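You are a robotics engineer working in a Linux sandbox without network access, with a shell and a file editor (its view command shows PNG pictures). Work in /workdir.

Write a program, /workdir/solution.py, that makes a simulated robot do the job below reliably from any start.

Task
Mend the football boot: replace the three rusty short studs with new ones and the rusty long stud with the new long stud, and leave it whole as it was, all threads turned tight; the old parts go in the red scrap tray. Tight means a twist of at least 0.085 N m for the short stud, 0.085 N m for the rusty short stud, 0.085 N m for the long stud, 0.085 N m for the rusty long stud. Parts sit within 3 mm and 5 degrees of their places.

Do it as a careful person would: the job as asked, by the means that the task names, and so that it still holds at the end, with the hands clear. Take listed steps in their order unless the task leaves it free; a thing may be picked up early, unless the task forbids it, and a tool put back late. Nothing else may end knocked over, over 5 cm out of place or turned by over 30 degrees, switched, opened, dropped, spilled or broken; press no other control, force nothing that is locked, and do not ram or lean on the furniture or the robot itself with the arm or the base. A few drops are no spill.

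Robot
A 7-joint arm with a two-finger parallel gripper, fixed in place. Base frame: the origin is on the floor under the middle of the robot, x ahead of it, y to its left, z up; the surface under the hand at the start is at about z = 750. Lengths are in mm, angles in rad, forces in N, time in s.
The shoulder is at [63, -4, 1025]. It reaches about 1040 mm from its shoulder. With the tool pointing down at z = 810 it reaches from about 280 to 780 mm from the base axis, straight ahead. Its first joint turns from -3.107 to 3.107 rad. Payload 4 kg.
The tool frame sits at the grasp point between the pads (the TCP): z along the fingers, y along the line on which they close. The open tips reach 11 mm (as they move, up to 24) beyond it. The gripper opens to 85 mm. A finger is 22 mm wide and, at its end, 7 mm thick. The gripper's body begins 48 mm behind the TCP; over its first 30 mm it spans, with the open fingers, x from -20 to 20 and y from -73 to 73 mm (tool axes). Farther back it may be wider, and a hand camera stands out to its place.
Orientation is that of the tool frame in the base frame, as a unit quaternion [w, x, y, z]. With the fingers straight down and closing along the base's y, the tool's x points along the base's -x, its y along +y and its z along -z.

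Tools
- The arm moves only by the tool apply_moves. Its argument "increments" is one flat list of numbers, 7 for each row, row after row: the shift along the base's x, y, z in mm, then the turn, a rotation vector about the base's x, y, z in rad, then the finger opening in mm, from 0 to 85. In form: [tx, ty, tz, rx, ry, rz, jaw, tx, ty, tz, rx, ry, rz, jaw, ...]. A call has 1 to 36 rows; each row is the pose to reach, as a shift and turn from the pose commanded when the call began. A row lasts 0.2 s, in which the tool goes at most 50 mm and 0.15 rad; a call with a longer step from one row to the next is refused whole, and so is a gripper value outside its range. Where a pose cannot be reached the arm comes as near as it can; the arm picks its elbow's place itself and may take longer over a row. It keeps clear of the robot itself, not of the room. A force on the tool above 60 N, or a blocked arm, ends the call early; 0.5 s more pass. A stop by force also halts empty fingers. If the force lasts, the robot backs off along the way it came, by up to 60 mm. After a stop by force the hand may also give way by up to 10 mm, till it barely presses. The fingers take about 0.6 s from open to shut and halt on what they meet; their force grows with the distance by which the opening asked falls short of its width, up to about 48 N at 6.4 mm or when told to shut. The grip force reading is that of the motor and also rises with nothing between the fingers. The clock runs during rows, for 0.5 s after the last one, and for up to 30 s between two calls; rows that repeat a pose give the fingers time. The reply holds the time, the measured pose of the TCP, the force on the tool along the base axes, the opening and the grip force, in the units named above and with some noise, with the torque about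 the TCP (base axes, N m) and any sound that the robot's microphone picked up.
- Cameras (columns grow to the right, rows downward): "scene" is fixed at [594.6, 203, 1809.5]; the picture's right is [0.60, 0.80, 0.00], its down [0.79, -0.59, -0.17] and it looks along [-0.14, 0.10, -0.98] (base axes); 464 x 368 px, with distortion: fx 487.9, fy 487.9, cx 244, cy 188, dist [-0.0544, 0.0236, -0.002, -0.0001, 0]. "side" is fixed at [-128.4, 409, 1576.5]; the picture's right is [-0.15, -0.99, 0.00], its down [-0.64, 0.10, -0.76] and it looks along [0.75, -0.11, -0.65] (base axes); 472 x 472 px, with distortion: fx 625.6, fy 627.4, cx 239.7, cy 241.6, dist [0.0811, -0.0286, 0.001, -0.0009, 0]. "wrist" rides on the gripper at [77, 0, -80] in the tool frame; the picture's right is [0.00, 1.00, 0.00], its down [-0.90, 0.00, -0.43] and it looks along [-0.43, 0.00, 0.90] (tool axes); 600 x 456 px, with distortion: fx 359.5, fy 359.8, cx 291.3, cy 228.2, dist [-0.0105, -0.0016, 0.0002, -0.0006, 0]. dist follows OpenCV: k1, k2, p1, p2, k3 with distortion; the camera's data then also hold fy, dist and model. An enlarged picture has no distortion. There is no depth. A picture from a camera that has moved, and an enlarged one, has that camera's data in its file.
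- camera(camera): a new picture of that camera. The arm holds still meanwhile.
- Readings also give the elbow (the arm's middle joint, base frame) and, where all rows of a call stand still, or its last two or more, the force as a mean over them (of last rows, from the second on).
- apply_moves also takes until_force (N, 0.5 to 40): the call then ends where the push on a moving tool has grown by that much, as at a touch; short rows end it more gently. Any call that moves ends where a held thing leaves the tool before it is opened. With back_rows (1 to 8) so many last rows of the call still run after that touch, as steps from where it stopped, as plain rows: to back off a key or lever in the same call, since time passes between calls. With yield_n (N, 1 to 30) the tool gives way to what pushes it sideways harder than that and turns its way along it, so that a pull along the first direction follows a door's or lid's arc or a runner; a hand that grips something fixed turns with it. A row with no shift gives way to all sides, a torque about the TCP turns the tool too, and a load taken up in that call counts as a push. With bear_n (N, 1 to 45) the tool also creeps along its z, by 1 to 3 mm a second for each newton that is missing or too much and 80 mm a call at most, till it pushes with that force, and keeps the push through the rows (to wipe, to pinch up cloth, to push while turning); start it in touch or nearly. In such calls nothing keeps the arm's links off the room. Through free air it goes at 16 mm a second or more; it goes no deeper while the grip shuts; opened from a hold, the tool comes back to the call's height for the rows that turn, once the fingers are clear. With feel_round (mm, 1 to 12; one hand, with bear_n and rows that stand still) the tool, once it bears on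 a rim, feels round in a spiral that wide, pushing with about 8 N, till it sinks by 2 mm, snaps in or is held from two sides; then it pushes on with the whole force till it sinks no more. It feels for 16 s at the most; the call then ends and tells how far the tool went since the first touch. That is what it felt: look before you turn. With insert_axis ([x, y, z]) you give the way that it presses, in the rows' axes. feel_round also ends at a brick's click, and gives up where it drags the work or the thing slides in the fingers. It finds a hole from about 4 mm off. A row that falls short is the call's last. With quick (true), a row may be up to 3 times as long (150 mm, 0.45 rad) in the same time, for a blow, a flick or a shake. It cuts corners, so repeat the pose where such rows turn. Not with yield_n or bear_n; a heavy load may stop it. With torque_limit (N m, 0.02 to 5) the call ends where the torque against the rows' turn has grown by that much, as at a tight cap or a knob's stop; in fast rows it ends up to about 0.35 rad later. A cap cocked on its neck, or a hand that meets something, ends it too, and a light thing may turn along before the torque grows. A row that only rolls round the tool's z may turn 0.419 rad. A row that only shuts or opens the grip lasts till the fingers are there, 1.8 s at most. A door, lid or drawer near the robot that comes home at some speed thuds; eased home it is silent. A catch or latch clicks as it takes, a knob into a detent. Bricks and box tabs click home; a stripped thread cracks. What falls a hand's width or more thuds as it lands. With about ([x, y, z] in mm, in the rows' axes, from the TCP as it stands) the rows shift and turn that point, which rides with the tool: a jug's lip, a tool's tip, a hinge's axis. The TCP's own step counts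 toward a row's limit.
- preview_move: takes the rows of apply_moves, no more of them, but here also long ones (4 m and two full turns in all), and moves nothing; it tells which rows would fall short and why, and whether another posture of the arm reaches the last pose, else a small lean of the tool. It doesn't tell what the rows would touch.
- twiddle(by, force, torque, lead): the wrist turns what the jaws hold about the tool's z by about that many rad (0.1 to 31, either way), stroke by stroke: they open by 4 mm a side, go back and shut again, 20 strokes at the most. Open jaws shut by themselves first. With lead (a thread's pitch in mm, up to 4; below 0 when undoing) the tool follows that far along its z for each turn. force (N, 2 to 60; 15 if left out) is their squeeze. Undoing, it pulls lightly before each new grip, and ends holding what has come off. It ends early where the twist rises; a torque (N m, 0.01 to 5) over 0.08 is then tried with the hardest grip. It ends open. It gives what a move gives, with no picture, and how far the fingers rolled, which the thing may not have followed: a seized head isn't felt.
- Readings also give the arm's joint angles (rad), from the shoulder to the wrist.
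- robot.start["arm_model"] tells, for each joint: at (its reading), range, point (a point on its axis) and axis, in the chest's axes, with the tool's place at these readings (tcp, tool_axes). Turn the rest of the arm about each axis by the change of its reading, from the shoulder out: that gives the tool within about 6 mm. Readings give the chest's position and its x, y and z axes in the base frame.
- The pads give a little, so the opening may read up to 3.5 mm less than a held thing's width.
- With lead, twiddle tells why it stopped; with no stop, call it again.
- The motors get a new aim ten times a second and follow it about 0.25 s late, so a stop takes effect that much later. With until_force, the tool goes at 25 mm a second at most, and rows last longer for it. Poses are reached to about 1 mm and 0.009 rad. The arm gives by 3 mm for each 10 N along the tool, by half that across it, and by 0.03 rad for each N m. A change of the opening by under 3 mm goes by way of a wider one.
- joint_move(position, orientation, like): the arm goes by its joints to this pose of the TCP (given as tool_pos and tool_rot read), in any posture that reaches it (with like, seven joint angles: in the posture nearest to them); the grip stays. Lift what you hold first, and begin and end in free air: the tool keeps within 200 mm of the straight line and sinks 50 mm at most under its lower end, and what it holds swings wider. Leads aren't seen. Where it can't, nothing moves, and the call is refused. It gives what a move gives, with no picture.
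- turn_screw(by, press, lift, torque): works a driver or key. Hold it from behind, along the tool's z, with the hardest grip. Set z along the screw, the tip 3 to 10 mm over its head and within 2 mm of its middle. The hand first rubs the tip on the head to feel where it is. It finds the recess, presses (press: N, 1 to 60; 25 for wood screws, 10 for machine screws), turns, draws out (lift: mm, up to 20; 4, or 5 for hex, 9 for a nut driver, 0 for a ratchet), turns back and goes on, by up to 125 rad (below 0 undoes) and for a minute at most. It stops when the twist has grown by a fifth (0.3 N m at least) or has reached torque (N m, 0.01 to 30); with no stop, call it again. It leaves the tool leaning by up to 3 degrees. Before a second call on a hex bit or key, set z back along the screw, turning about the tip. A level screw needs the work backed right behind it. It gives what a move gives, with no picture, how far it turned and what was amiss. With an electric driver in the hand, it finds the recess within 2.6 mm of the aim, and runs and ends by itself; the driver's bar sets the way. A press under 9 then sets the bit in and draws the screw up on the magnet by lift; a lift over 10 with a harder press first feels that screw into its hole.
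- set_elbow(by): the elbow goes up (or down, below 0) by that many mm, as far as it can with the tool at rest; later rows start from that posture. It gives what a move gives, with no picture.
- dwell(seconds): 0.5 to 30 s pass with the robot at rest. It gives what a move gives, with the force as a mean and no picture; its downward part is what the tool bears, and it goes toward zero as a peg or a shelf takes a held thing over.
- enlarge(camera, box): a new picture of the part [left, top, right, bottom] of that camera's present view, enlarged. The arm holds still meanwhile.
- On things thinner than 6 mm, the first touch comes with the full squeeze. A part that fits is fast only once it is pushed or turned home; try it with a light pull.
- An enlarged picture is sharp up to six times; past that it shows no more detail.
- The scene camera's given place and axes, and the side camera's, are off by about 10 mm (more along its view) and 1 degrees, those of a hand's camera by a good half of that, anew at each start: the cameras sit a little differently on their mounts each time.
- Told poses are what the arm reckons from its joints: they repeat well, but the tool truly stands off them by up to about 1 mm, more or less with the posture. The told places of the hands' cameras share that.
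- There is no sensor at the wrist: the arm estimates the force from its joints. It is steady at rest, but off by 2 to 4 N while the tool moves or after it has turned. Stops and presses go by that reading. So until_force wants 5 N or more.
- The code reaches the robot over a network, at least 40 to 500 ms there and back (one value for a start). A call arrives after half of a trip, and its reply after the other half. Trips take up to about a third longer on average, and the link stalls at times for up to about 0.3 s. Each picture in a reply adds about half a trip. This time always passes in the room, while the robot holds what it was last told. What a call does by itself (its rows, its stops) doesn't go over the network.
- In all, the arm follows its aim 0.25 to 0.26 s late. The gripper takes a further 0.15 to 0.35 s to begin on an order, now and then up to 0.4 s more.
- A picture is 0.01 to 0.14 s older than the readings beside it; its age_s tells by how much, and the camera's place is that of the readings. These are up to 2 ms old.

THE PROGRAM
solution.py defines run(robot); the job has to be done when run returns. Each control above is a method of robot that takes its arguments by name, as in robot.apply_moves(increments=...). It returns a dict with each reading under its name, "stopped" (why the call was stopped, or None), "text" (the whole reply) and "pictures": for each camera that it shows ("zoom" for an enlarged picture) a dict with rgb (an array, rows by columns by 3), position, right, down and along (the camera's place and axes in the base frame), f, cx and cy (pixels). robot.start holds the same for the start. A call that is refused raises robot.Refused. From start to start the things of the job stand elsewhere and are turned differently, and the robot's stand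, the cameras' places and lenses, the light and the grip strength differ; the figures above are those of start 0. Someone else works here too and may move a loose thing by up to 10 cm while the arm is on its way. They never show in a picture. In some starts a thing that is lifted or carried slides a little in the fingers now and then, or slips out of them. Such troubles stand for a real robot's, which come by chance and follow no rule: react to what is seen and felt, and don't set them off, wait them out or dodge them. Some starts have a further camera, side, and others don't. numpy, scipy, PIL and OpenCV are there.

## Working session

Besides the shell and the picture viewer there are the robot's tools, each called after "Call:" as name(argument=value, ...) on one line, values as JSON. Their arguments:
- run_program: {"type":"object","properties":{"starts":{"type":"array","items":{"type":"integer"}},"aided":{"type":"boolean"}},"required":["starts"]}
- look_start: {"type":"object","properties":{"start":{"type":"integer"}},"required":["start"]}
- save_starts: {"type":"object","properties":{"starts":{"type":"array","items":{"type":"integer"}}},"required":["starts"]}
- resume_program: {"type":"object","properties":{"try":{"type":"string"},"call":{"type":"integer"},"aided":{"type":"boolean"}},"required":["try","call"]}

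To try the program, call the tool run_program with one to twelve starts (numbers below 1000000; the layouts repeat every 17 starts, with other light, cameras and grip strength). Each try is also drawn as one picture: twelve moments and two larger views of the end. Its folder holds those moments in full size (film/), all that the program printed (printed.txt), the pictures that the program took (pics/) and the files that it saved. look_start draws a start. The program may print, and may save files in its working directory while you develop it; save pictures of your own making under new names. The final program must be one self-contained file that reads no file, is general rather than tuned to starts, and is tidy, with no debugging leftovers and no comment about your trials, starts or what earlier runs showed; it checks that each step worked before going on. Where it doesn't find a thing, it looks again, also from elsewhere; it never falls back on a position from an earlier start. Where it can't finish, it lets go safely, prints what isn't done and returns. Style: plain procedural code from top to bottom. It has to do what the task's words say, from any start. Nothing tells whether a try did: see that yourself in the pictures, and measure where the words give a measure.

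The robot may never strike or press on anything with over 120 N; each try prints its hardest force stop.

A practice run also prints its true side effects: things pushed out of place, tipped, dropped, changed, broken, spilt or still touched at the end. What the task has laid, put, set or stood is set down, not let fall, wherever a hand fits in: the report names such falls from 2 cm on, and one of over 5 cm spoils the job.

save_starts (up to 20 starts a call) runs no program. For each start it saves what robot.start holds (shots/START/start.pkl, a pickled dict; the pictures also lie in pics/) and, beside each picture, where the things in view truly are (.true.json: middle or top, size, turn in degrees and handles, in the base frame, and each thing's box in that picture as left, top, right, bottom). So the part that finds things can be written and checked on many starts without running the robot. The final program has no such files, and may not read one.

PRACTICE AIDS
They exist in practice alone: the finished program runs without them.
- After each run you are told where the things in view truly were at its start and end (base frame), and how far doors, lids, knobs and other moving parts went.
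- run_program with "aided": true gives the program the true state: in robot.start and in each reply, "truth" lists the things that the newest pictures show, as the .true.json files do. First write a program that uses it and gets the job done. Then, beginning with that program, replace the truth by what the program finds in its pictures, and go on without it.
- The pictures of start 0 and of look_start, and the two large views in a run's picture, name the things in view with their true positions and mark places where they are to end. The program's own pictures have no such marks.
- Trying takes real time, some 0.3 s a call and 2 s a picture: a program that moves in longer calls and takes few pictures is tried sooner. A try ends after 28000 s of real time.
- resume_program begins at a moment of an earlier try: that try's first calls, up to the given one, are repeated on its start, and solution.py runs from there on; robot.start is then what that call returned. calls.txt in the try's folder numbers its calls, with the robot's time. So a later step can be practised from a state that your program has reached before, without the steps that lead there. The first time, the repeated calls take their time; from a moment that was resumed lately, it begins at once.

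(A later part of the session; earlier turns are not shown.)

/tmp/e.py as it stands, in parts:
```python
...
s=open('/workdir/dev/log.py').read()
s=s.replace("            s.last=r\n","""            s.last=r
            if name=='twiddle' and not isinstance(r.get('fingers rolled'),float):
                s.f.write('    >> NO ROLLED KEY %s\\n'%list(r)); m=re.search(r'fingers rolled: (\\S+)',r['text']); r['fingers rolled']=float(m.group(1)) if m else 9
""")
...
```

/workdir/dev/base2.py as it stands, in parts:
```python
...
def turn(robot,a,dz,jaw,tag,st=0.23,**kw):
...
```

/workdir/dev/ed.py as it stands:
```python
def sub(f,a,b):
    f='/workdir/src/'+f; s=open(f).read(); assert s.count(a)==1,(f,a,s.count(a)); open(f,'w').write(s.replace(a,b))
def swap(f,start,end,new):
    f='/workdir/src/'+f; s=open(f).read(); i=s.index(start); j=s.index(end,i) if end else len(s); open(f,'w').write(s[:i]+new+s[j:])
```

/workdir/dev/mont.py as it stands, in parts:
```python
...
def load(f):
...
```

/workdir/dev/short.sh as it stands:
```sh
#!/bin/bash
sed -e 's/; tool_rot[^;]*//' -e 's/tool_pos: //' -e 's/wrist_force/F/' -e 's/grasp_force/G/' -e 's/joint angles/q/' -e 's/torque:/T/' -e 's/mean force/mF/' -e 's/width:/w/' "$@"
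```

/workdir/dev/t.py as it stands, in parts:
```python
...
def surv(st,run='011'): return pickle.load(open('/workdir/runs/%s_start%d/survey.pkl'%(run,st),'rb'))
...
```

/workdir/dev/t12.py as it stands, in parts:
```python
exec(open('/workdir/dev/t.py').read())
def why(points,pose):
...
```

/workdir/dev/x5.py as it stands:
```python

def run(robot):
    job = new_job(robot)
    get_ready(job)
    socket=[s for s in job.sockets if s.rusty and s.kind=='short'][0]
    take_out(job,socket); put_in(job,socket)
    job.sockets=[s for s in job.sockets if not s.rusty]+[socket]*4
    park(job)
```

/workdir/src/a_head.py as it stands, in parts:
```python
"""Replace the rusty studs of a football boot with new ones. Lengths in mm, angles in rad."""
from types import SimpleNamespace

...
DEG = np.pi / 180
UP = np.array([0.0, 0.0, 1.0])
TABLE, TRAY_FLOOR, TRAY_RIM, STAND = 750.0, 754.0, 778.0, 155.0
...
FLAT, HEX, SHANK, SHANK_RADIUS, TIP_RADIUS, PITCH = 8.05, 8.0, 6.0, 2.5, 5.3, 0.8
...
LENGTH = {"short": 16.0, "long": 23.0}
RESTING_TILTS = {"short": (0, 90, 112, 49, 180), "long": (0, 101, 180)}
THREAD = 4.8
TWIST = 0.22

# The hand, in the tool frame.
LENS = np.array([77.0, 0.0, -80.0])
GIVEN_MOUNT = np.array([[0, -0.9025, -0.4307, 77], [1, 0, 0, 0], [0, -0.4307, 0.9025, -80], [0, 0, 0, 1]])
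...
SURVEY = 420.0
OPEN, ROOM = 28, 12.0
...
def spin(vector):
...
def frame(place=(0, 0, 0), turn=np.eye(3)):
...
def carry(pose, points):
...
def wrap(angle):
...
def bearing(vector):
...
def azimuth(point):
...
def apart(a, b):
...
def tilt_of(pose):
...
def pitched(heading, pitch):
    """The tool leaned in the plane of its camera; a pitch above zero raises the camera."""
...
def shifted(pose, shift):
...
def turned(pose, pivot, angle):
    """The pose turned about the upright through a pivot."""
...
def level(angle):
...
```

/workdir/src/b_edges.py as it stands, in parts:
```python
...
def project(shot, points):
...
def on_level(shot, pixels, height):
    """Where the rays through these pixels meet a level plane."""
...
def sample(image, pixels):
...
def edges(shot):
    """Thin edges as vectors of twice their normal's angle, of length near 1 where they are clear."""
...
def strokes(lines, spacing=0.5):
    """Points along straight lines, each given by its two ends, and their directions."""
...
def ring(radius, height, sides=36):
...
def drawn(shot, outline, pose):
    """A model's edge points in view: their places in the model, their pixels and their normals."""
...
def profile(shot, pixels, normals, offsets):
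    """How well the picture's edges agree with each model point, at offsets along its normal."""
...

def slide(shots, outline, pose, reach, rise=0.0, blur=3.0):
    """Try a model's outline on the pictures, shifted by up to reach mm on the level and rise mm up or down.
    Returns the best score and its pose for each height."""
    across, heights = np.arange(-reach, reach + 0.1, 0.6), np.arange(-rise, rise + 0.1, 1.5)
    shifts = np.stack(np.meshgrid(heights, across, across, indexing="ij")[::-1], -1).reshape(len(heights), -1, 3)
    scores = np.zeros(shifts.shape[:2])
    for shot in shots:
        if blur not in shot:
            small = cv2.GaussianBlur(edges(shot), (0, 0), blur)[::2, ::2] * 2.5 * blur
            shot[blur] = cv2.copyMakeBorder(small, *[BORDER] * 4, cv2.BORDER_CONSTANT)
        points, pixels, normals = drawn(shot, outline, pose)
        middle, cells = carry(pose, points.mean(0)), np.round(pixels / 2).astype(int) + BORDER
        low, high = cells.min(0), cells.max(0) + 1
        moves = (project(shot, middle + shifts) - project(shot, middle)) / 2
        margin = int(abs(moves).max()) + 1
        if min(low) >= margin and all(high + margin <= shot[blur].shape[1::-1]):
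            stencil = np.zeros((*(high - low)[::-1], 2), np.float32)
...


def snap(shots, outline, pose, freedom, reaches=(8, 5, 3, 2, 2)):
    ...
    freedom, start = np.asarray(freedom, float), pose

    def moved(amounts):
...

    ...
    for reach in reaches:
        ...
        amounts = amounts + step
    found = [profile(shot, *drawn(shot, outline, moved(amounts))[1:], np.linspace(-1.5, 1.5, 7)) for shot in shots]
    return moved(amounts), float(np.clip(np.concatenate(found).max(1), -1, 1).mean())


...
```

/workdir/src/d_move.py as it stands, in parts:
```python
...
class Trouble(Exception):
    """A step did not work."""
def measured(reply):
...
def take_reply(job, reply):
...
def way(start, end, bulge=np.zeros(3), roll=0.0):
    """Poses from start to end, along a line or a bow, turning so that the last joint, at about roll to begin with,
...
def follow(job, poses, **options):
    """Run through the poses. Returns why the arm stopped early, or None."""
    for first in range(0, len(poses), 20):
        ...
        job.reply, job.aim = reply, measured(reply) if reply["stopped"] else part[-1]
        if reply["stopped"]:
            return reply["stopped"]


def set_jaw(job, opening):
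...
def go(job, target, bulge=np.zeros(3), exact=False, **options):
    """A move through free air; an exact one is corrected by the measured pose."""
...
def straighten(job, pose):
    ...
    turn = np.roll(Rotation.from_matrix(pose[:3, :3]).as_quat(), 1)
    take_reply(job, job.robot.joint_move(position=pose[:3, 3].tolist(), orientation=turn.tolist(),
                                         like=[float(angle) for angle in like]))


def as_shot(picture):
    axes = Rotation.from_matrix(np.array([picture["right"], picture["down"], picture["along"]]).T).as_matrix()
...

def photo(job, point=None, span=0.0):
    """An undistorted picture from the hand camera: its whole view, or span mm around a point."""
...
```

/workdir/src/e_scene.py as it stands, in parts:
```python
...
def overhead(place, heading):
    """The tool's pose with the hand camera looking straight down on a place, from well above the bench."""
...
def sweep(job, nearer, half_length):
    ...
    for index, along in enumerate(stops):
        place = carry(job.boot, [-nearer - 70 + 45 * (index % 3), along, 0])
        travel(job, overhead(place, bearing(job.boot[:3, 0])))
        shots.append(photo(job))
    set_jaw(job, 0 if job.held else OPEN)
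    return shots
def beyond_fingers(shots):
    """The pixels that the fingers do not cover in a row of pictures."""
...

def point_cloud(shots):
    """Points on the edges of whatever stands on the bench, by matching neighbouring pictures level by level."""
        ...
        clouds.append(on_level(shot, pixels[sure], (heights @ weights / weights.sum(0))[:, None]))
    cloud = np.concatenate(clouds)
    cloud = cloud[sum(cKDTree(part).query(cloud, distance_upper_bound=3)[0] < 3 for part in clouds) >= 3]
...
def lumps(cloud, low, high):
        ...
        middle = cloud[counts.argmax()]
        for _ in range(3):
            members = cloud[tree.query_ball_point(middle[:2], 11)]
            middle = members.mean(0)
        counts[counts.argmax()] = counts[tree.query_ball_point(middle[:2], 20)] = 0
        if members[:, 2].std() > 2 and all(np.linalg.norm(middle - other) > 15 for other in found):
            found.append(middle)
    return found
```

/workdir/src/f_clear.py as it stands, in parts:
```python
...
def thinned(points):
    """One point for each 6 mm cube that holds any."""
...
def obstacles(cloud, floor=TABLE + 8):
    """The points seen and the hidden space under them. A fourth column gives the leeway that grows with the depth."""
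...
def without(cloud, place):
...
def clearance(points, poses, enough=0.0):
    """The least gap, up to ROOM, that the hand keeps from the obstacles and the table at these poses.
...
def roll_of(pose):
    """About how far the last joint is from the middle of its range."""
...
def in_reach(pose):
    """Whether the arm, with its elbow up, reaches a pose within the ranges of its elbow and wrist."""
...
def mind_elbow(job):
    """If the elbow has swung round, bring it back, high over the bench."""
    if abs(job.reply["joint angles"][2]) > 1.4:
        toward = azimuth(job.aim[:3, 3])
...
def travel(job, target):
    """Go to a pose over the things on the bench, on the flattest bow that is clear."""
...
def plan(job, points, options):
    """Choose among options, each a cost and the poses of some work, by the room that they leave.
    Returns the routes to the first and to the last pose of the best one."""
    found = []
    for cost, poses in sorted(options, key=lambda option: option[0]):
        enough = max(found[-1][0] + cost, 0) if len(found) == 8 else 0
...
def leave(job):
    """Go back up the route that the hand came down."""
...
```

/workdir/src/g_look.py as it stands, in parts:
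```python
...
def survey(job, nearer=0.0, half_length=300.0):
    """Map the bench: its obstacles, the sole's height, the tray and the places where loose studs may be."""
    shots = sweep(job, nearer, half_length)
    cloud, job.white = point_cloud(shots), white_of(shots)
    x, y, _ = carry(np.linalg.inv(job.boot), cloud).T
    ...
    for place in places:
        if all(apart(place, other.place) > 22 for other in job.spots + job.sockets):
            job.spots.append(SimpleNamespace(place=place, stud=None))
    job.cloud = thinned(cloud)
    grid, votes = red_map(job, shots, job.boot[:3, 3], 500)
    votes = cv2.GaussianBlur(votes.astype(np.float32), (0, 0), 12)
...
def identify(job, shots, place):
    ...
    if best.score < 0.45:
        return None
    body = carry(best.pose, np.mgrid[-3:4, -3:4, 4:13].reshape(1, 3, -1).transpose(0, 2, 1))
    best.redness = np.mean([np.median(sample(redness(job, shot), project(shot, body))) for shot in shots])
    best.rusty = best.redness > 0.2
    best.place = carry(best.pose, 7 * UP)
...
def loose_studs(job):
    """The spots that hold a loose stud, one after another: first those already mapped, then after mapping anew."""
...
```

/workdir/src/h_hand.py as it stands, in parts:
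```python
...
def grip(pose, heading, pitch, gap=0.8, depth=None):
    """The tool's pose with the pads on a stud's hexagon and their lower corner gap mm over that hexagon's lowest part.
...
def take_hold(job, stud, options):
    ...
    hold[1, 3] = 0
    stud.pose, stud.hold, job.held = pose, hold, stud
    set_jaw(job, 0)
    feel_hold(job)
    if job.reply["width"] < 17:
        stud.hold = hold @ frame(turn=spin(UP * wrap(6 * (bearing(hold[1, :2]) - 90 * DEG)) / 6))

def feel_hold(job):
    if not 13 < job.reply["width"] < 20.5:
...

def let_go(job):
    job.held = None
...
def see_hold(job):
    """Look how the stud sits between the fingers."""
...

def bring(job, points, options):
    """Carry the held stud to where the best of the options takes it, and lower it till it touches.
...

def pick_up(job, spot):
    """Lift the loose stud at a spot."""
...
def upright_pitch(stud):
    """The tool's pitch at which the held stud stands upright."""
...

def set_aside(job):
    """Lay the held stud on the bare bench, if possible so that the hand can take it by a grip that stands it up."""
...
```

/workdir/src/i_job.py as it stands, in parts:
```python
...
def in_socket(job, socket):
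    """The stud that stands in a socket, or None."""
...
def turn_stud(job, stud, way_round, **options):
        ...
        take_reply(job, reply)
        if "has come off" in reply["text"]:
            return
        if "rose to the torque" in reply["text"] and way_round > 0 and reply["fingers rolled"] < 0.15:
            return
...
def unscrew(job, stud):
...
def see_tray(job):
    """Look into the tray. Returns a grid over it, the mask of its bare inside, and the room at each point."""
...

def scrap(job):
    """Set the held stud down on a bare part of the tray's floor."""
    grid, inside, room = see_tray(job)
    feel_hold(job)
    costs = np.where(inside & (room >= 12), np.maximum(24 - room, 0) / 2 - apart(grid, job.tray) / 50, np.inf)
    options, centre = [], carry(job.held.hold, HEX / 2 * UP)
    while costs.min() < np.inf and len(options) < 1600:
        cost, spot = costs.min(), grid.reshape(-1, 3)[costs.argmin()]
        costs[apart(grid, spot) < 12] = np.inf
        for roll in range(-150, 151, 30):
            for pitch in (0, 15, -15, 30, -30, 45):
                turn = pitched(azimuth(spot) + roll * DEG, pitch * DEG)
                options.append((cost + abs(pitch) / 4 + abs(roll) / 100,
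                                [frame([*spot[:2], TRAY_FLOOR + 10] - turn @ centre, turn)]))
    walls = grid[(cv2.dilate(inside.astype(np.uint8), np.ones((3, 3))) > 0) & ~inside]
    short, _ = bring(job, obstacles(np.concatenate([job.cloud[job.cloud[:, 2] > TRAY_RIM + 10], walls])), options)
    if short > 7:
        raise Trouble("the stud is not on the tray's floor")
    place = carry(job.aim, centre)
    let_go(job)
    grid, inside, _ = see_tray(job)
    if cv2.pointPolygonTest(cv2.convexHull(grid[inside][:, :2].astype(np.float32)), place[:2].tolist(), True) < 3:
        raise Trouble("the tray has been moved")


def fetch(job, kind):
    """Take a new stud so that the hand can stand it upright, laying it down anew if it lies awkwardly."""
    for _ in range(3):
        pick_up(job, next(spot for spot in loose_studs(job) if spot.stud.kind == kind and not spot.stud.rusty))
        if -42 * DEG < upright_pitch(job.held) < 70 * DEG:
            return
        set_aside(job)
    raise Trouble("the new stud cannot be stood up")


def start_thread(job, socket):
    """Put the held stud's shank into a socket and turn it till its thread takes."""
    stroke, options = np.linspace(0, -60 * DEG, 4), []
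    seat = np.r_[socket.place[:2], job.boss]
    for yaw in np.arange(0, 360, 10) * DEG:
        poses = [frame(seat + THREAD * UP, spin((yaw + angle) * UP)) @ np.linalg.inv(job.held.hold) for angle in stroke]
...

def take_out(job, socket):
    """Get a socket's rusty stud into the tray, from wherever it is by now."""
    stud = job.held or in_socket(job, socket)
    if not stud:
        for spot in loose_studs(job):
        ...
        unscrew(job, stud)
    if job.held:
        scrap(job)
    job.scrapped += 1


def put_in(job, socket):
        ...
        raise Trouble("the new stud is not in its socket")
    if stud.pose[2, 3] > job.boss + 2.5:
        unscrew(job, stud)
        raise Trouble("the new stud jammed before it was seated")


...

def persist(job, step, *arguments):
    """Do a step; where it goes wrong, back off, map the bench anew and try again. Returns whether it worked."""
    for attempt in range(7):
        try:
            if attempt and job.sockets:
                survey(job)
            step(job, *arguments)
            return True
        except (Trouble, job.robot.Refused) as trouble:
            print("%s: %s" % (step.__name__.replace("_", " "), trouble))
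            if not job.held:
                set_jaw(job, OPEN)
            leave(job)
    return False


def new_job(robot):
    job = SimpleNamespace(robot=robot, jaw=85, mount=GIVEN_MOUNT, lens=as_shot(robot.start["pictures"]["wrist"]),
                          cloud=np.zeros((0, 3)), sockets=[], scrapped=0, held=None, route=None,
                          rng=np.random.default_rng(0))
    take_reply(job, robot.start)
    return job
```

```bash
cd /workdir && grep -l set_elbow runs/*/calls.txt | head; grep -h "set_elbow" runs/*/log.txt | head -5 | cut -c1-400; sed -n '560,612p' runs/020_start21/log.txt | bash dev/short.sh | grep -v enlarge | sed -e 's/; F:.*; w/; w/' -e 's/G: [0-9.]* ; //' | cut -c1-230; for f in runs/020_start*/log.txt runs/016_start*/log.txt; do echo $f $(grep -c "joint_move" $f); done
```

```text
    >> identify id060 [655.08, -137.01, 920.59] short False 0.64 -0.01 [655.37, -137.2, 917.73] tilt 0.0 TRUTH short stud err [0.4, 0.8, -0.3] yaw -74.0(76) tilt 0(0) cpu 0.44
#482 preview_move {'increments': 12, 'last': [101.07, 12.9, -28.0, -0.69, 0.34, 1.57, 28.0]} | every row is in reach
    >> plan [655.37, -137.2, 940.35] roll 89.02 pitch 0.0 far [655.37, -137.2, 976.0] gap 11.7 cpu 0.01
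#483 apply_moves {'increments': 19, 'last': [101.07, 12.9, -28.0, -0.69, 0.34, 1.57, 28.0]} | t: 2161.4 ; [655.3, -137.6, 976.2] ; w 28.1 ; q: [0.023, 0.834, 0.654, 0.908, 2.669, -1.524, -1.33]
#484 apply_moves {'increments': 2, 'until_force': 15, 'last': [0.07, 0.4, -0.85, -0.0, -0.0, -0.01, 28.0]} | t: 2162.6 ; [655.4, -136.8, 974.8] ; w 28.1 ; q: [0.028, 0.84, 0.66, 0.904, 2.67, -1.525, -1.344]
#486 apply_moves {'increments': 2, 'until_force': 15, 'last': [0.17, -0.62, -24.45, 0.0, -0.0, -0.0, 28.0]} | t: 2165.9 ; [655.6, -137.8, 950.5] ; w 28.1 ; q: [0.021, 0.846, 0.625, 0.965, 2.679, -1.454, -1.335]
#487 apply_moves {'increments': 2, 'until_force': 15, 'last': [-0.03, 0.38, -0.15, -0.01, -0.0, -0.0, 28.0]} | t: 2167.2 ; [655.9, -137.2, 951.1] ; w 28.1 ; q: [0.033, 0.841, 0.63, 0.976, 2.686, -1.44, -1.337]
#488 apply_moves {'increments': 2, 'until_force': 15, 'last': [-0.33, -0.22, -0.75, 0.01, 0.0, -0.0, 28.0]} | t: 2168.5 ; [655.9, -137.6, 949.2] ; w 28.1 ; q: [0.023, 0.846, 0.625, 0.969, 2.679, -1.449, -1.333]
#489 apply_moves {'increments': 2, 'until_force': 15, 'last': [-0.33, 0.18, -8.85, -0.01, -0.0, -0.0, 28.0]} | t: 2169.9 ; [655.4, -137.4, 941.0] ; w 28.1 ; q: [0.031, 0.853, 0.628, 0.984, 2.681, -1.431, -1.332]
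#490 apply_moves {'increments': 2, 'until_force': 15, 'last': [0.17, -0.02, -0.65, 0.0, -0.0, -0.0, 28.0]} | t: 2171.2 ; [655.0, -137.5, 940.4] ; w 28.1 ; q: [0.038, 0.848, 0.632, 1.0, 2.683, -1.414, -1.33]
#491 apply_moves {'increments': 2, 'until_force': 15, 'last': [0.57, 0.08, -0.05, 0.01, 0.0, -0.0, 28.0]} | t: 2172.5 ; [655.8, -136.9, 940.2] ; w 28.1 ; q: [0.028, 0.852, 0.627, 0.99, 2.674, -1.424, -1.328]
#492 apply_moves {'increments': 1, 'last': [0.0, 0.0, 0.0, 0.0, 0.0, 0.0, 0.0]} | t: 2174.0 ; [655.4, -136.8, 940.2] ; w 15.9 ; q: [0.028, 0.852, 0.627, 0.99, 2.674, -1.426, -1.328]
    >> close061 moved [0.2, -0.22, 0.0] score 0.69 width 15.9 TRUTH short stud err [0.6, 0.6, -0.3] yaw -74.0(76) tilt 0(0)
#493 twiddle {'by': 6.283185307179586, 'force': 30, 'lead': 0.8, 'torque': 0.22} | t: 2206.4 ; [655.2, -138.0, 939.2] ; w 24.8 ; q: [0.145, 0.932, 0.976, 1.002, 2.409, -1.515, -1.196] ; fingers rolled: 6.283 ; strokes: 4
#494 apply_moves {'increments': 2, 'last': [0.37, 0.58, 1.15, -0.01, 0.0, -0.0, 28.0]} | t: 2207.8 ; [655.1, -137.8, 940.4] ; w 27.6 ; q: [0.145, 0.932, 0.976, 0.998, 2.409, -1.518, -1.197]
#495 apply_moves {'increments': 2, 'last': [0.47, 0.38, -0.05, -0.01, 0.0, -0.0, 28.0]} | t: 2209.2 ; [656.4, -137.8, 939.9] ; w 27.6 ; q: [0.145, 0.937, 0.979, 0.986, 2.412, -1.524, -1.204]
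#496 apply_moves {'increments': 2, 'last': [-0.83, 0.38, 0.45, 0.0, -0.0, -0.0, 28.0]} | t: 2210.6 ; [655.7, -137.1, 940.3] ; w 27.6 ; q: [0.148, 0.935, 0.979, 0.993, 2.412, -1.522, -1.203]
#497 twiddle {'by': 6.283185307179586, 'force': 30, 'lead': 0.8, 'torque': 0.22} | t: 2243.6 ; [655.4, -137.2, 938.9] ; w 24.8 ; q: [0.176, 0.965, 1.073, 1.0, 2.339, -1.55, -1.178] ; fingers rolled: 6.283 ; strokes: 4
#498 apply_moves {'increments': 2, 'last': [0.17, -0.22, 1.45, 0.0, -0.0, 0.0, 28.0]} | t: 2245.5 ; [655.4, -137.0, 941.0] ; w 27.6 ; q: [0.175, 0.963, 1.073, 0.995, 2.34, -1.555, -1.18]
#499 apply_moves {'increments': 2, 'last': [0.17, -0.42, -0.65, 0.0, -0.0, 0.0, 28.0]} | t: 2247.0 ; [656.2, -137.6, 940.0] ; w 27.6 ; q: [0.171, 0.962, 1.07, 0.998, 2.334, -1.552, -1.175]
#500 apply_moves {'increments': 2, 'last': [-0.63, 0.18, 0.35, -0.0, 0.0, -0.0, 28.0]} | t: 2248.6 ; [655.4, -136.9, 940.3] ; w 27.6 ; q: [0.173, 0.96, 1.072, 1.004, 2.335, -1.55, -1.173]
#501 twiddle {'by': 6.283185307179586, 'force': 30, 'lead': 0.8, 'torque': 0.22} | t: 2281.9 ; [655.4, -137.4, 940.0] ; w 24.8 ; q: [0.173, 0.965, 1.079, 1.0, 2.328, -1.555, -1.166] ; fingers rolled: 6.283 ; strokes: 4
#502 apply_moves {'increments': 2, 'last': [0.17, -0.02, 0.35, -0.0, -0.0, 0.0, 28.0]} | t: 2283.8 ; [656.1, -137.5, 940.0] ; w 27.6 ; q: [0.18, 0.962, 1.082, 1.009, 2.328, -1.543, -1.164]
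#503 apply_moves {'increments': 2, 'last': [-0.53, 0.08, 0.35, 0.0, 0.01, 0.0, 28.0]} | t: 2285.1 ; [655.2, -137.3, 939.6] ; w 27.6 ; q: [0.176, 0.969, 1.082, 0.995, 2.334, -1.557, -1.171]
#504 apply_moves {'increments': 2, 'last': [0.37, -0.12, 0.75, 0.0, -0.01, 0.0, 28.0]} | t: 2286.4 ; [655.1, -137.3, 941.1] ; w 27.6 ; q: [0.173, 0.963, 1.079, 0.998, 2.33, -1.557, -1.168]
#505 twiddle {'by': 6.283185307179586, 'force': 30, 'lead': 0.8, 'torque': 0.22} | t: 2319.1 ; [655.1, -137.8, 939.6] ; w 24.8 ; q: [0.175, 0.963, 1.082, 1.007, 2.323, -1.552, -1.164] ; fingers rolled: 6.283 ; strokes: 4
#506 apply_moves {'increments': 2, 'last': [0.47, 0.38, 0.75, -0.01, 0.0, 0.0, 28.0]} | t: 2320.4 ; [655.5, -137.4, 940.3] ; w 27.6 ; q: [0.178, 0.967, 1.086, 0.997, 2.328, -1.557, -1.173]
#507 twiddle {'by': 6.283185307179586, 'force': 30, 'lead': 0.8, 'torque': 0.22} | t: 2353.4 ; [655.4, -137.6, 939.5] ; w 24.8 ; q: [0.176, 0.97, 1.087, 0.997, 2.327, -1.56, -1.169] ; fingers rolled: 6.283 ; strokes: 4
#508 apply_moves {'increments': 2, 'last': [0.17, 0.18, 0.85, 0.0, -0.0, 0.0, 28.0]} | t: 2354.7 ; [655.3, -137.2, 940.5] ; w 27.6 ; q: [0.176, 0.969, 1.087, 0.993, 2.327, -1.562, -1.171]
#509 twiddle {'by': 6.283185307179586, 'force': 30, 'lead': 0.8, 'torque': 0.22} | t: 2392.9 ; [655.4, -137.4, 940.3] ; w 24.8 ; q: [0.126, 0.911, 0.899, 0.995, 2.477, -1.492, -0.169] ; fingers rolled: 4.869 ; strokes: 5 ; stopped
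#510 apply_moves {'increments': 2, 'last': [0.17, -0.02, 0.05, 0.0, -0.0, 0.0, 28.0]} | t: 2394.7 ; [655.4, -137.4, 940.4] ; w 28.1 ; q: [0.126, 0.911, 0.899, 0.995, 2.477, -1.492, -0.169]
#511 twiddle {'by': 6.283185307179586, 'force': 30, 'lead': 0.8, 'torque': 0.22} | t: 2406.6 ; [656.6, -138.6, 940.5] ; w 24.8 ; q: [0.122, 0.915, 0.899, 0.99, 2.473, -1.494, -0.169] ; fingers rolled: 0.0 ; strokes: 2 ; stopped: t
#512 apply_moves {'increments': 1, 'last': [0.0, 0.0, 0.0, 0.0, 0.0, 0.0, 28.0]} | t: 2408.8 ; [656.6, -138.6, 940.5] ; w 28.1 ; q: [0.122, 0.915, 0.899, 0.99, 2.473, -1.494, -0.169]
#513 apply_moves {'increments': 5, 'last': [-1.23, 1.4, 35.5, 0.0, -0.0, 0.0, 28.0]} | t: 2410.8 ; [655.4, -137.3, 976.1] ; w 28.1 ; q: [0.108, 0.887, 0.909, 0.916, 2.485, -1.578, -0.195]
#514 apply_moves {'increments': 20, 'last': [-50.81, 11.9, 31.48, 0.22, -0.15, -2.36, 28.0]} | t: 2415.8 ; [603.9, -125.5, 1007.3] ; w 28.1 ; q: [0.473, 0.827, 1.463, 1.407, 2.19, -1.443, -2.225]
#515 apply_moves {'increments': 3, 'last': [-5.08, 1.19, 3.15, 0.05, -0.03, -0.23, 28.0]} | t: 2417.3 ; [599.4, -124.4, 1010.5] ; w 28.1 ; q: [0.504, 0.834, 1.517, 1.445, 2.161, -1.443, -2.429]
#517 apply_moves {'increments': 5, 'last': [-91.17, 21.03, 84.5, 0.05, 0.22, 0.01, 28.0]} | t: 2420.2 ; [507.9, -102.7, 1095.8] ; w 28.1 ; q: [0.531, 0.707, 1.588, 1.297, 2.412, -1.787, -2.494]
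#518 joint_move REFUSED it found no way there; nothing moved
#519 apply_moves {'increments': 1, 'last': [0.0, 0.0, 0.0, 0.0, 0.0, 0.0, 28.0]} | t: 2421.9 ; [508.1, -102.7, 1095.6] ; w 28.1 ; q: [0.529, 0.707, 1.588, 1.295, 2.412, -1.787, -2.494]
#520 apply_moves {'increments': 2, 'last': [0.0, 0.0, 0.0, 0.0, 0.0, 0.0, 28.0]} | t: 2423.2 ; [508.1, -102.7, 1095.6] ; w 28.1 ; q: [0.529, 0.707, 1.588, 1.295, 2.412, -1.787, -2.494]
#521 apply_moves {'increments': 1, 'last': [0.0, 0.0, 0.0, 0.0, 0.0, 0.0, 85.0]} | t: 2424.9 ; [508.1, -102.7, 1095.6] ; w 85.2 ; q: [0.529, 0.707, 1.588, 1.295, 2.412, -1.787, -2.494]
#522 apply_moves {'increments': 1, 'last': [0.27, -0.06, -0.6, -0.0, 0.0, -0.0, 85.0]} | t: 2426.1 ; [508.3, -102.6, 1094.2] ; w 85.2 ; q: [0.531, 0.707, 1.588, 1.299, 2.41, -1.785, -2.494]
#523 joint_move {} | t: 2441.2 ; [508.3, -102.6, 1095.4] ; w 85.2 ; q: [-0.199, 0.353, 0.044, 1.265, -0.014, 1.522, 0.017]
#524 apply_moves {'increments': 9, 'last': [53.46, -223.41, -30.76, -0.05, -0.44, 0.22, 85.0]} | t: 2444.0 ; [561.9, -326.9, 1064.6] ; w 85.2 ; q: [-0.752, 0.457, -0.042, 1.299, -0.305, 1.068, 0.822]
#526 apply_moves {'increments': 3, 'last': [44.81, 30.97, 0.04, -0.0, -0.01, 0.0, 85.0]} | t: 2446.2 ; [607.2, -294.9, 1064.6] ; w 85.2 ; q: [-0.642, 0.49, -0.037, 1.25, -0.269, 1.045, 0.705]
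#528 apply_moves {'increments': 3, 'last': [44.46, 29.05, 0.04, 0.0, 0.0, 0.0, 85.0]} | t: 2448.4 ; [650.8, -266.0, 1064.4] ; w 85.2 ; q: [-0.546, 0.545, -0.028, 1.159, -0.237, 1.059, 0.607]
#530 apply_moves {'increments': 5, 'last': [-89.2, 29.99, 0.24, -0.0, 0.0, -0.0, 85.0]} | t: 2450.9 ; [561.7, -236.0, 1064.5] ; w 85.2 ; q: [-0.607, 0.326, -0.047, 1.501, -0.271, 0.953, 0.679]
runs/020_start17/log.txt 1
runs/020_start19/log.txt 2
runs/020_start21/log.txt 3
runs/020_start22/log.txt 1
runs/020_start25/log.txt 13
runs/020_start26/log.txt 1
runs/020_start27/log.txt 2
runs/020_start29/log.txt 1
runs/020_start30/log.txt 1
runs/020_start31/log.txt 1
runs/020_start32/log.txt 17
runs/020_start33/log.txt 1
runs/016_start1/log.txt 1
runs/016_start11/log.txt 1
runs/016_start12/log.txt 1
runs/016_start14/log.txt 2
runs/016_start3/log.txt 4
runs/016_start6/log.txt 6
runs/016_start7/log.txt 1
runs/016_start9/log.txt 1
```

```bash
cd /workdir && mkdir -p my/bak && cp -r src my/bak/src_020 && cat > /tmp/e1.py <<'E'
import sys; sys.path.insert(0,'/workdir/dev')
from ed import *
# ring test
sub('b_edges.py','''def slide(shots''','''def share_found(shots, outline, pose, slack=1.5):
    """How much of a model's outline the pictures show, within slack pixels."""
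    found = [profile(shot, *drawn(shot, outline, pose)[1:], np.linspace(-slack, slack, 7)) for shot in shots]
    return float(np.clip(np.concatenate(found).max(1), -1, 1).mean())


def slide(shots''')
sub('b_edges.py','''    found = [profile(shot, *drawn(shot, outline, moved(amounts))[1:], np.linspace(-1.5, 1.5, 7)) for shot in shots]
    return moved(amounts), float(np.clip(np.concatenate(found).max(1), -1, 1).mean())
''','''    return moved(amounts), share_found(shots, outline, moved(amounts))
''')
open('/workdir/src/c_stud.py','a').write('''

def tip_found(shots, pose, kind):
    """How well a whole ring shows where the tip of such a stud would be."""
    return max(share_found(shots, lambda shot, pose: strokes(ring(radius, LENGTH[kind] - 0.5), 2), pose, 1.0)
               for radius in np.arange(3.0, 5.5, 0.2))
''')
sub('g_look.py','''        return None
    body =''','''        return None
    if tilt_of(best.pose) < 10 * DEG:
        best.kind = max(LENGTH, key=lambda kind: tip_found(shots, best.pose, kind))
    body =''')
# slip check, joint move
sub('d_move.py','''        if reply["stopped"]:
            return''','''        if job.held and not 13 < reply["width"] < 20.5:
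            job.held = None
            raise Trouble("the fingers do not hold the stud")
        if reply["stopped"]:
            return''')
sub('d_move.py','''Returns why the arm stopped early, or None."""''','''Returns why the arm stopped early, or None. A held stud is felt all along."""''')
swap('d_move.py','    take_reply(job, job.robot.joint_move','def as_shot','''    for _ in range(3):
        try:
            return take_reply(job, job.robot.joint_move(position=pose[:3, 3].tolist(), orientation=turn.tolist(),
                                                        like=[float(angle) for angle in like]))
        except job.robot.Refused:
            continue
    raise Trouble("the arm finds no way to its working posture")


''')
sub('f_clear.py','''    """If the elbow has swung round, bring it back, high over the bench."""
    if abs(job.reply["joint angles"][2]) > 1.4:''','''    """If the elbow has swung round or the wrist has flipped, bring them back, high over the bench."""
    if abs(job.reply["joint angles"][2]) > 1.4 or abs(job.reply["joint angles"][4]) > 2.0:''')
# sweep and survey
sub('e_scene.py','''        place = carry(job.boot, [-nearer - 70 + 45 * (index % 3), along, 0])
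        travel(job, overhead(place, bearing(job.boot[:3, 0])))
        shots.append(photo(job))
''','''        pose = overhead(carry(job.boot, [-nearer - 70 + 45 * (index % 3), along, 0]), bearing(job.boot[:3, 0]))
        if in_reach(pose):
            travel(job, pose)
            shots.append(photo(job))
''')
sub('g_look.py','''    job.cloud = thinned(cloud)
''','''    job.cloud = thinned(np.concatenate([job.cloud, cloud]) if nearer else cloud)
''')
sub('g_look.py','''loose studs may be."""
    shots''','''loose studs may be.
    A sweep nearer to the robot does not see behind the boot, so it only adds to the obstacles."""
    shots''')
sub('g_look.py','''all(apart(place, other.place) > 22 for other in job.spots + job.sockets)''','''all(apart(place, other.place) > 15 for other in job.spots + job.sockets)''')
# memory
swap('e_scene.py','def point_cloud','    cloud = np.concatenate(clouds)','''def texture(shot, free):
    """The picture's slopes at two scales, as small whole numbers."""
    light, slopes = np.log(shot["rgb"].astype(np.float32) + 30).mean(2), []
    for blur in (0.9, 2.2):
        soft = cv2.GaussianBlur(light, (0, 0), blur)
        slope = np.dstack([cv2.Sobel(soft, -1, *order, scale=blur / 8) for order in ((1, 0), (0, 1))])
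        slopes.append(slope / (np.linalg.norm(slope, axis=2, keepdims=True) + 0.02))
    return (1000 * np.dstack(slopes) * free[..., None]).astype(np.int16)


def point_cloud(shots):
    """Points on the edges of whatever stands on the bench, by matching neighbouring pictures level by level."""
    free, clouds = beyond_fingers(shots), []
    looks = [texture(shot, free) for shot in shots]
    heights = TABLE + SURVEY - 1 / np.linspace(1 / (SURVEY + 10), 1 / (SURVEY - 260), 160)
    for index, shot in enumerate(shots):
        pixels = np.argwhere((np.linalg.norm(edges(dict(shot)), axis=2) > 0.5) & free)[::2, ::-1][:30000]
        mine, fits = looks[index][pixels[:, 1], pixels[:, 0]].astype(np.float32), []
        others = sorted(range(len(shots)), key=lambda other: abs(other - index))[1:7]
        around = cKDTree(pixels).query(pixels, 6)[1]
        for some in np.split(heights, 20):
            points = on_level(shot, pixels, some[:, None, None])
            gaps = np.array([sample(looks[other], project(shots[other], points)) - mine for other in others])
            fit = np.maximum(1 - np.einsum("ohpc,ohpc->ohp", gaps, gaps) / ((mine ** 2).sum(1) + 1), 0)
            fits.append(np.sort(fit, axis=0)[2:].mean(0)[:, around].mean(2))
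        fits = np.concatenate(fits)
        off_best = abs(np.arange(len(heights), dtype=np.int16)[:, None] - fits.argmax(0).astype(np.int16))
        sure = (fits.max(0) > 0.5) & (fits.max(0) > np.where(off_best > 6, fits, 0).max(0) + 0.1)
        weights = np.where(off_best <= 2, fits, 0)[:, sure] ** 4
        clouds.append(on_level(shot, pixels[sure], (heights @ weights / weights.sum(0))[:, None]))
''')
E
python3 /tmp/e1.py; cat dev/t12.py | head -20; grep -l "point_cloud" dev/*.py; python3 - <<'E'
import pickle
d=pickle.load(open('/workdir/runs/011_start5/survey.pkl','rb')); print(type(d), d.keys() if isinstance(d,dict) else len(d))
E
```

```text
exec(open('/workdir/dev/t.py').read())
def why(points,pose):
    middle_x, half_x, half_y, rounding, middle_z, half_z, margin = HAND.T
    local=carry(np.linalg.inv(pose),points); x,y,z=local.T[...,None]
    beside = np.hypot(np.maximum(abs(x - middle_x) - half_x, 0), np.maximum(abs(y) - half_y, 0)) - rounding
    gaps = np.hypot(np.maximum(beside, 0), np.maximum(abs(z - middle_z) - half_z, 0)) - margin
    i,j=np.unravel_index(gaps.argmin(),gaps.shape); return gaps.min(),j,points[i],(gaps.min(1)<=0).sum()
if __name__=='__main__':
  ims=[]
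  for st in (3,5,8,11):
    d=surv(st); cloud=thinned(np.load('/workdir/my/cloud%d.npy'%st))
    o=np.array([x['centre'] for x in d['truth'] if x['name']=='rusty long stud'][0],float); B=frame([o[0],o[1],0],d['boot'][:3,:3])
    q=carry(np.linalg.inv(B),cloud); k=2.2; im=np.zeros((520,520,3),np.uint8); order=np.argsort(q[:,2])
    col=cv2.applyColorMap(np.clip((q[:,2]-740)/240*255,0,255).astype(np.uint8)[:,None],cv2.COLORMAP_TURBO)[:,0]
    for i in order: cv2.circle(im,(int(260-(q[i,1]-120)*k),int(260-(q[i,0]-40)*k)),3,col[i].tolist(),-1)
    ims.append(im)
    for x in d['truth']:
        if 'stud' in x['name'] and 'rack' not in x['name'] and 770<x['centre'][2]<800:
            kind='long' if 'long' in x['name'] else 'short'
            turn=spin((x['yaw']+30)*DEG*UP)
dev/t8.py
dev/t9.py
<class 'dict'> dict_keys(['shots', 'boot', 'mount', 'truth'])
```

```bash
cd /workdir && cat > dev/t39.py <<'E'
import sys,time,resource,glob
old=sys.argv[1]=='old'
src=open('/workdir/dev/t.py').read()
exec(src.replace('/workdir/src/','/workdir/my/bak/src_020/') if old else src)
for st in (5,8):
    d=surv(st); t=time.process_time(); c=point_cloud(d['shots']); np.save('/tmp/c%d_%d.npy'%(st,old),c)
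    print(st,len(c),round(time.process_time()-t,1),resource.getrusage(0).ru_maxrss//1024,'MB')
    if not old:
        o=np.load('/tmp/c%d_1.npy'%st); print(np.percentile(cKDTree(o).query(c)[0],[50,90,99,100]).round(2),np.percentile(cKDTree(c).query(o)[0],[50,90,99,100]).round(2))
E
python3 dev/t39.py old; python3 dev/t39.py new; tail -5 runs/020_start29/printed.txt; tail -3 runs/020_start29/log.txt | cut -c1-200; free -m
```

```text
5 43026 12.4 411 MB
8 53842 14.3 435 MB
5 43013 13.5 203 MB
[0.   0.   0.01 4.58] [0.   0.   0.01 9.04]
8 53859 14.3 207 MB
[0.   0.   0.01 4.34] [0.   0.   0.   4.89]
#53 apply_moves {'increments': 3, 'last': [45.55, 29.64, 0.24, -0.0, -0.0, -0.0, 85.0]} | t: 54.2 ; tool_pos: [650.2, 227.7, 1063.9] ; wrist_force: [-2.7, -5.1, -0.5] ; torque: [0.71, -0.14, 0.11] ; w
#54 enlarge {'box': [0, 0, 600, 456]} | 0.98 times; it has an f, cx and cy of its own
#55 apply_moves {'increments': 1, 'last': [0.0, 0.0, 0.0, 0.0, 0.0, 0.0, 28.0]} | t: 55.8 ; tool_pos: [650.0, 227.6, 1064.1] ; wrist_force: [-2.9, -5.0, -0.8] ; mean force: [-2.84, -4.98, -0.73] ; tor
               total        used        free      shared  buff/cache   available
Mem:            3987         407        2685          13        1150        3579
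Swap:              0           0           0
```

```bash
cd /workdir && cat > /tmp/e2.py <<'E'
import sys; sys.path.insert(0,'/workdir/dev')
from ed import *
sub('h_hand.py','''    set_jaw(job, 0)
    feel_hold(job)
''','''    set_jaw(job, 0)
''')
swap('h_hand.py','def feel_hold','def let_go','')
sub('h_hand.py','''    feel_hold(job)
    stud = job.held
''','''    stud = job.held
''')
swap('h_hand.py','def bring','def pick_up','''def resting(stud, place, turn):
    """The tool's pose, turned so, at which the held stud touches a level surface with its hexagon over a place."""
    pose = frame(turn=turn) @ stud.hold
    rims = np.array([(-SHANK, SHANK_RADIUS), (0, FLAT), (HEX, FLAT), (LENGTH[stud.kind], TIP_RADIUS)])
    lowest = pose[2, 3] + (rims @ [np.cos(tilt_of(pose)), -np.sin(tilt_of(pose))]).min()
    return frame(place - np.r_[carry(pose, HEX / 2 * UP)[:2], lowest], turn)


def bring(job, points, options):
    """Carry the held stud to just over where the best of the options takes it.
    Returns the tool's pose at that place, and the option's way out."""
    (far, near, over, there), out = plan(job, points, options)
    target = there @ job.held.hold
    travel(job, far)
    job.route = [far, near, over]
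    go(job, near, until_force=15)
    see_hold(job)
    pose = target @ np.linalg.inv(job.held.hold)
    if apart(pose[:3, :3], there[:3, :3]).max() > 12 * DEG:
        raise Trouble("the stud has turned in the fingers")
    go(job, shifted(pose, 9 * UP), exact=True, until_force=15)
    return pose, out


def touch_down(job, pose):
    """Lower the held stud till it touches, and once more if that comes early. Returns how far short of the pose."""
    short = np.inf
    for _ in range(3):
        drops = np.arange(1.1, job.aim[2, 3] - pose[2, 3] + 12.5, 1.1)
        if not follow(job, [shifted(job.aim, -drop * UP) for drop in drops], until_force=8):
            raise Trouble("the stud touches nothing")
        last, short = short, job.aim[2, 3] - pose[2, 3]
        if short < 2.5 or short > last - 1:
            break
    return short


''')
swap('h_hand.py','def set_aside',None,'''def can_stand(stud):
    return -42 * DEG < upright_pitch(stud) < 70 * DEG


def set_aside(job):
    """Put the held stud on the bare bench: standing if the hand can, or else lying, and if possible so that
    it can be taken by a grip that stands it up."""
    stud, points, options = job.held, obstacles(job.cloud), []
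    upright, tilt = upright_pitch(stud), RESTING_TILTS[stud.kind][1] * DEG
    pitch = upright if can_stand(stud) else min(wrap(upright + np.array([tilt, -tilt])), key=abs)
    for place in carry(job.boot, [(x, y, -STAND) for x in (-170, -130, -90) for y in range(-200, 201, 40)]):
        if apart(points[:, :2], place[:2]).min() < 45:
            continue
        for roll in np.arange(-150, 151, 30) * DEG:
            tool, anyhow = (resting(stud, place, pitched(azimuth(place) + roll, angle)) for angle in (pitch, 0))
            laid = tool @ stud.hold
            regrip = tool if can_stand(stud) else grip(laid, bearing(-laid[:3, 2]), 63 * DEG, depth=2)
            descent = way(regrip, shifted(regrip, 210 * UP)) + [regrip]
            blocked = not all(map(in_reach, descent)) or clearance(points, descent) < 6
            options += [(20 * blocked + abs(roll) / 2 + abs(roll_of(regrip)), [tool]), (40 + abs(roll), [anyhow])]
    touch_down(job, bring(job, points, options)[0])
    job.spots = [SimpleNamespace(place=carry(job.aim @ stud.hold, 7 * UP), stud=None)] + job.spots
    let_go(job)
''')
sub('h_hand.py','''    stud.pose, stud.hold, job.held = pose, hold, stud
''','''    stud.pose, stud.hold, stud.tries, job.held = pose, hold, 0, stud
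''')
swap('i_job.py','def scrap','def take_out','''def scrap(job):
    """Set the held stud down on a bare part of the tray's floor. Where the fingers do not fit in,
    it is let go from just over the floor."""
    grid, inside, room = see_tray(job)
    costs = np.where(inside & (room >= 10), np.maximum(24 - room, 0) / 2 - apart(grid, job.tray) / 50, np.inf)
    stud, options = job.held, []
    while costs.min() < np.inf and len(options) < 4000:
        cost, spot = costs.min(), grid.reshape(-1, 3)[costs.argmin()]
        costs[apart(grid, spot) < 12] = np.inf
        for roll in range(-150, 151, 30):
            for pitch in (0, 15, -15, 30, -30, 45):
                tool = resting(stud, np.r_[spot[:2], TRAY_FLOOR], pitched(azimuth(spot) + roll * DEG, pitch * DEG))
                options += [(cost + abs(pitch) / 4 + abs(roll) / 100 + lift, [shifted(tool, lift * UP)])
                            for lift in (0, 17)]
    walls = grid[(cv2.dilate(inside.astype(np.uint8), np.ones((3, 3))) > 0) & ~inside]
    pose, _ = bring(job, obstacles(np.concatenate([job.cloud[job.cloud[:, 2] > TRAY_RIM + 10], walls])), options)
    if pose[2, 3] > resting(stud, TRAY_FLOOR * UP, pose[:3, :3])[2, 3] + 9:
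        go(job, pose, until_force=8)
    elif touch_down(job, pose) > 7:
        raise Trouble("the stud is not on the tray's floor")
    place = carry(job.aim @ stud.hold, HEX / 2 * UP)
    let_go(job)
    grid, inside, _ = see_tray(job)
    if cv2.pointPolygonTest(cv2.convexHull(grid[inside][:, :2].astype(np.float32)), place[:2].tolist(), True) < 3:
        raise Trouble("the tray has been moved")


def fetch(job, kind):
    """Take a new stud so that the hand can stand it upright. One that sits awkwardly in the fingers,
    or has twice missed its thread, is put down and taken anew."""
    for _ in range(4):
        if not job.held:
            pick_up(job, next(spot for spot in loose_studs(job) if spot.stud.kind == kind and not spot.stud.rusty))
        if can_stand(job.held) and job.held.tries < 2:
            job.held.tries += 1
            return
        set_aside(job)
    raise Trouble("the new stud cannot be stood up")


def start_thread(job, socket):
    """Put the held stud's shank into a socket and turn it till its thread takes."""
    stroke, options = np.linspace(0, -60 * DEG, 4), []
    seat = np.r_[socket.place[:2], job.boss]
    for yaw in np.arange(0, 360, 10) * DEG:
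        poses = [frame(seat + THREAD * UP, spin((yaw + angle) * UP)) @ np.linalg.inv(job.held.hold) for angle in stroke]
        if abs(roll_of(poses[-1]) - roll_of(poses[0])) < np.pi:
            options.append((abs(roll_of(poses[0])) + abs(roll_of(poses[-1])), poses))
    pose, out = bring(job, obstacles(without(job.cloud, socket.place), job.boss + 4), options)
    if abs(touch_down(job, pose)) > 4.5:
        raise Trouble("the stud does not find the socket")
    pressed = [turned(shifted(job.aim, -2 * UP), seat, angle) for angle in np.linspace(0, stroke[-1], 10)]
    job.route = out[:3]
    follow(job, pressed + pressed[-1:])
    rest = measured(job.reply)
    follow(job, [shifted(rest, lift * UP) for lift in (2, 4, 6, 6)])
    if measured(job.reply)[2, 3] > rest[2, 3] + 3:
        raise Trouble("the thread has not taken")
    follow(job, [rest] * 2)
    let_go(job)


''')
sub('i_job.py','''    if job.held:
        set_aside(job)
    stud = in_socket(job, socket)
''','''    stud = None if job.held else in_socket(job, socket)
''')
sub('i_job.py','''    if stud.pose[2, 3] > job.boss + 2.5:
        unscrew(job, stud)
        raise Trouble("the new stud jammed before it was seated")
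''','''    if stud.pose[2, 3] > job.boss + 2.5 or stud.kind != socket.kind:
        unscrew(job, stud)
        set_aside(job)
        raise Trouble("the new stud is not seated, or is of the wrong kind")
''')
swap('i_job.py','def persist','    take_reply(job, robot.start)','''def persist(job, step, *arguments):
    """Do a step; where it goes wrong, back off, map the bench anew and try again. Returns whether it worked."""
    for attempt in range(6):
        try:
            set_jaw(job, 0 if job.held else OPEN)
            leave(job)
            if job.sockets and attempt > (2 if job.held else 0):
                survey(job)
            step(job, *arguments)
            return True
        except (Trouble, job.robot.Refused) as trouble:
            print("%s: %s" % (step.__name__.replace("_", " "), trouble))
            job.failed.append(job.planned)
        if job.reply["t"] > LATE:
            break
    return False


def new_job(robot):
    job = SimpleNamespace(robot=robot, jaw=85, mount=GIVEN_MOUNT, lens=as_shot(robot.start["pictures"]["wrist"]),
                          cloud=np.zeros((0, 3)), sockets=[], scrapped=0, held=None, route=None,
                          planned=frame(), failed=[], rng=np.random.default_rng(0))
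''')
sub('a_head.py','''TWIST = 0.22
''','''TWIST = 0.22
LATE = 9000.0
''')
sub('f_clear.py','''    """Choose among options, each a cost and the poses of some work, by the room that they leave.
    Returns the routes to the first and to the last pose of the best one."""
    found = []
''','''    """Choose among options, each a cost and the poses of some work, by the room that they leave. Those like
    one that has failed cost more. Returns the routes to the first and to the last pose of the best one."""
    found, alike = [], [0.3, 0.3, 0.3, 12]
    options = [(cost + 6 * sum((abs(poses[0] - pose) < alike).all() for pose in job.failed), poses)
               for cost, poses in options]
''')
sub('f_clear.py','''["text"]:
            return routes''','''["text"]:
            job.planned = routes[0][-1]
            return routes''')
open('/workdir/src/z_run.py','w').write('''

def run(robot):
    job = new_job(robot)
    if not persist(job, get_ready):
        print("Not done: no stud is replaced.")
        return
    rusty = sorted((socket for socket in job.sockets if socket.rusty), key=lambda socket: LENGTH[socket.kind])
    steps = ((take_out, "its rusty stud is not in the tray"), (put_in, "it has no tight new stud"))
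    for socket, (step, lack) in product(rusty, steps):
        if not persist(job, step, socket):
            print("Not done for the %s stud's socket at %s: %s." % (socket.kind, socket.place.round(), lack))
        if job.held and not persist(job, set_aside):
            print("Not done: there is no place to put the held stud, so the work ends here.")
            break
    persist(job, park)
''')
sub('a_head.py','from types import','from itertools import product\nfrom types import')
E
python3 /tmp/e2.py && cat src/[a-z]_*.py > /tmp/final.py && python3 dev/lint.py /tmp/final.py; grep -n feel_hold src/*.py; cat dev/t27.py; cat dev/x5.py
```

```text
unused set()
pad_outline undefined set() unused {'pose'} shadows set()
tip_found undefined set() unused {'shot'} shadows set()
point_cloud undefined set() unused set() shadows {'around'}
long []
exec(open('/workdir/dev/t25.py').read().split("if __name__")[0])
import time
d=pickle.load(open('/workdir/runs/016_start11/map001.pkl','rb')); h=pickle.load(open('/workdir/runs/016_start11/hold016.pkl','rb'))
c=pickle.load(open('/workdir/runs/016_start11/close015.pkl','rb'))
def desc(p):
    hh,l=heading_and_lean(p); return '%s roll %.0f pitch %.0f'%(p[:3,3].round().tolist(),roll_of(p)/DEG,l@level(hh-90*DEG)/DEG)
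job=fake(d); job.reply['joint angles']=[0]*7
class Done(Exception): pass
def bring(job,points,options):
    t=time.time(); r=plan(job,points,options); job.r=r[0]; print('   bring',desc(r[0][-1]),'gap %.1f'%clearance(points,r[0]),'%.1fs'%(time.time()-t)); raise Done
def chain(kind,pose):
    stud=SimpleNamespace(pose=pose,kind=kind,place=carry(pose,7*UP))
    for i in range(3):
        t=time.time(); pts=around(job,stud); r,_=plan(job,pts,grips(stud.pose,True)); stud.hold=np.linalg.inv(r[-1])@stud.pose; job.held=stud
        print('   pick',desc(r[-1]),'gap %.1f'%clearance(pts,r),'U %.0f'%(upright_pitch(stud)/DEG),'%.1fs'%(time.time()-t))
        if -42*DEG<upright_pitch(stud)<70*DEG: break
        try: set_aside(job)
        except Done: stud.pose=job.r[-1]@stud.hold; stud.place=carry(stud.pose,7*UP)
    job.boss=913.
    for xy in [(701,-88),(655,-88),(707,-36),(656,94)]:
        try: start_thread(job,SimpleNamespace(place=np.array([*xy,920.])))
        except Done: pass
        except Trouble as e: print('   NO',xy,e)
job.cloud=without(job.cloud,carry(c['after'],7*UP))
chain('short',c['after'])
for kind,tilt,yaw,xy in [('long',101,0,(560,0)),('long',101,90,(590,-40)),('long',101,180,(590,-40)),('short',180,0,(590,-40)),('short',49,180,(590,-40)),('short',90,200,(590,60)),('short',90,20,(750,0))]:
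    print(kind,tilt,yaw,xy)
    turn=Rotation.from_euler('ZYZ',[yaw,tilt,30],degrees=True).as_matrix()
    z=TABLE+hexagon_height(tilt*DEG) if tilt<170 else TABLE+12
    try: chain(kind,frame(np.array([*xy,z])-4*turn[:,2],turn))
    except Trouble as e: print('   FAIL',e)


def run(robot):
    job = new_job(robot)
    get_ready(job)
    socket=[s for s in job.sockets if s.rusty and s.kind=='short'][0]
    take_out(job,socket); put_in(job,socket)
    job.sockets=[s for s in job.sockets if not s.rusty]+[socket]*4
    park(job)
```

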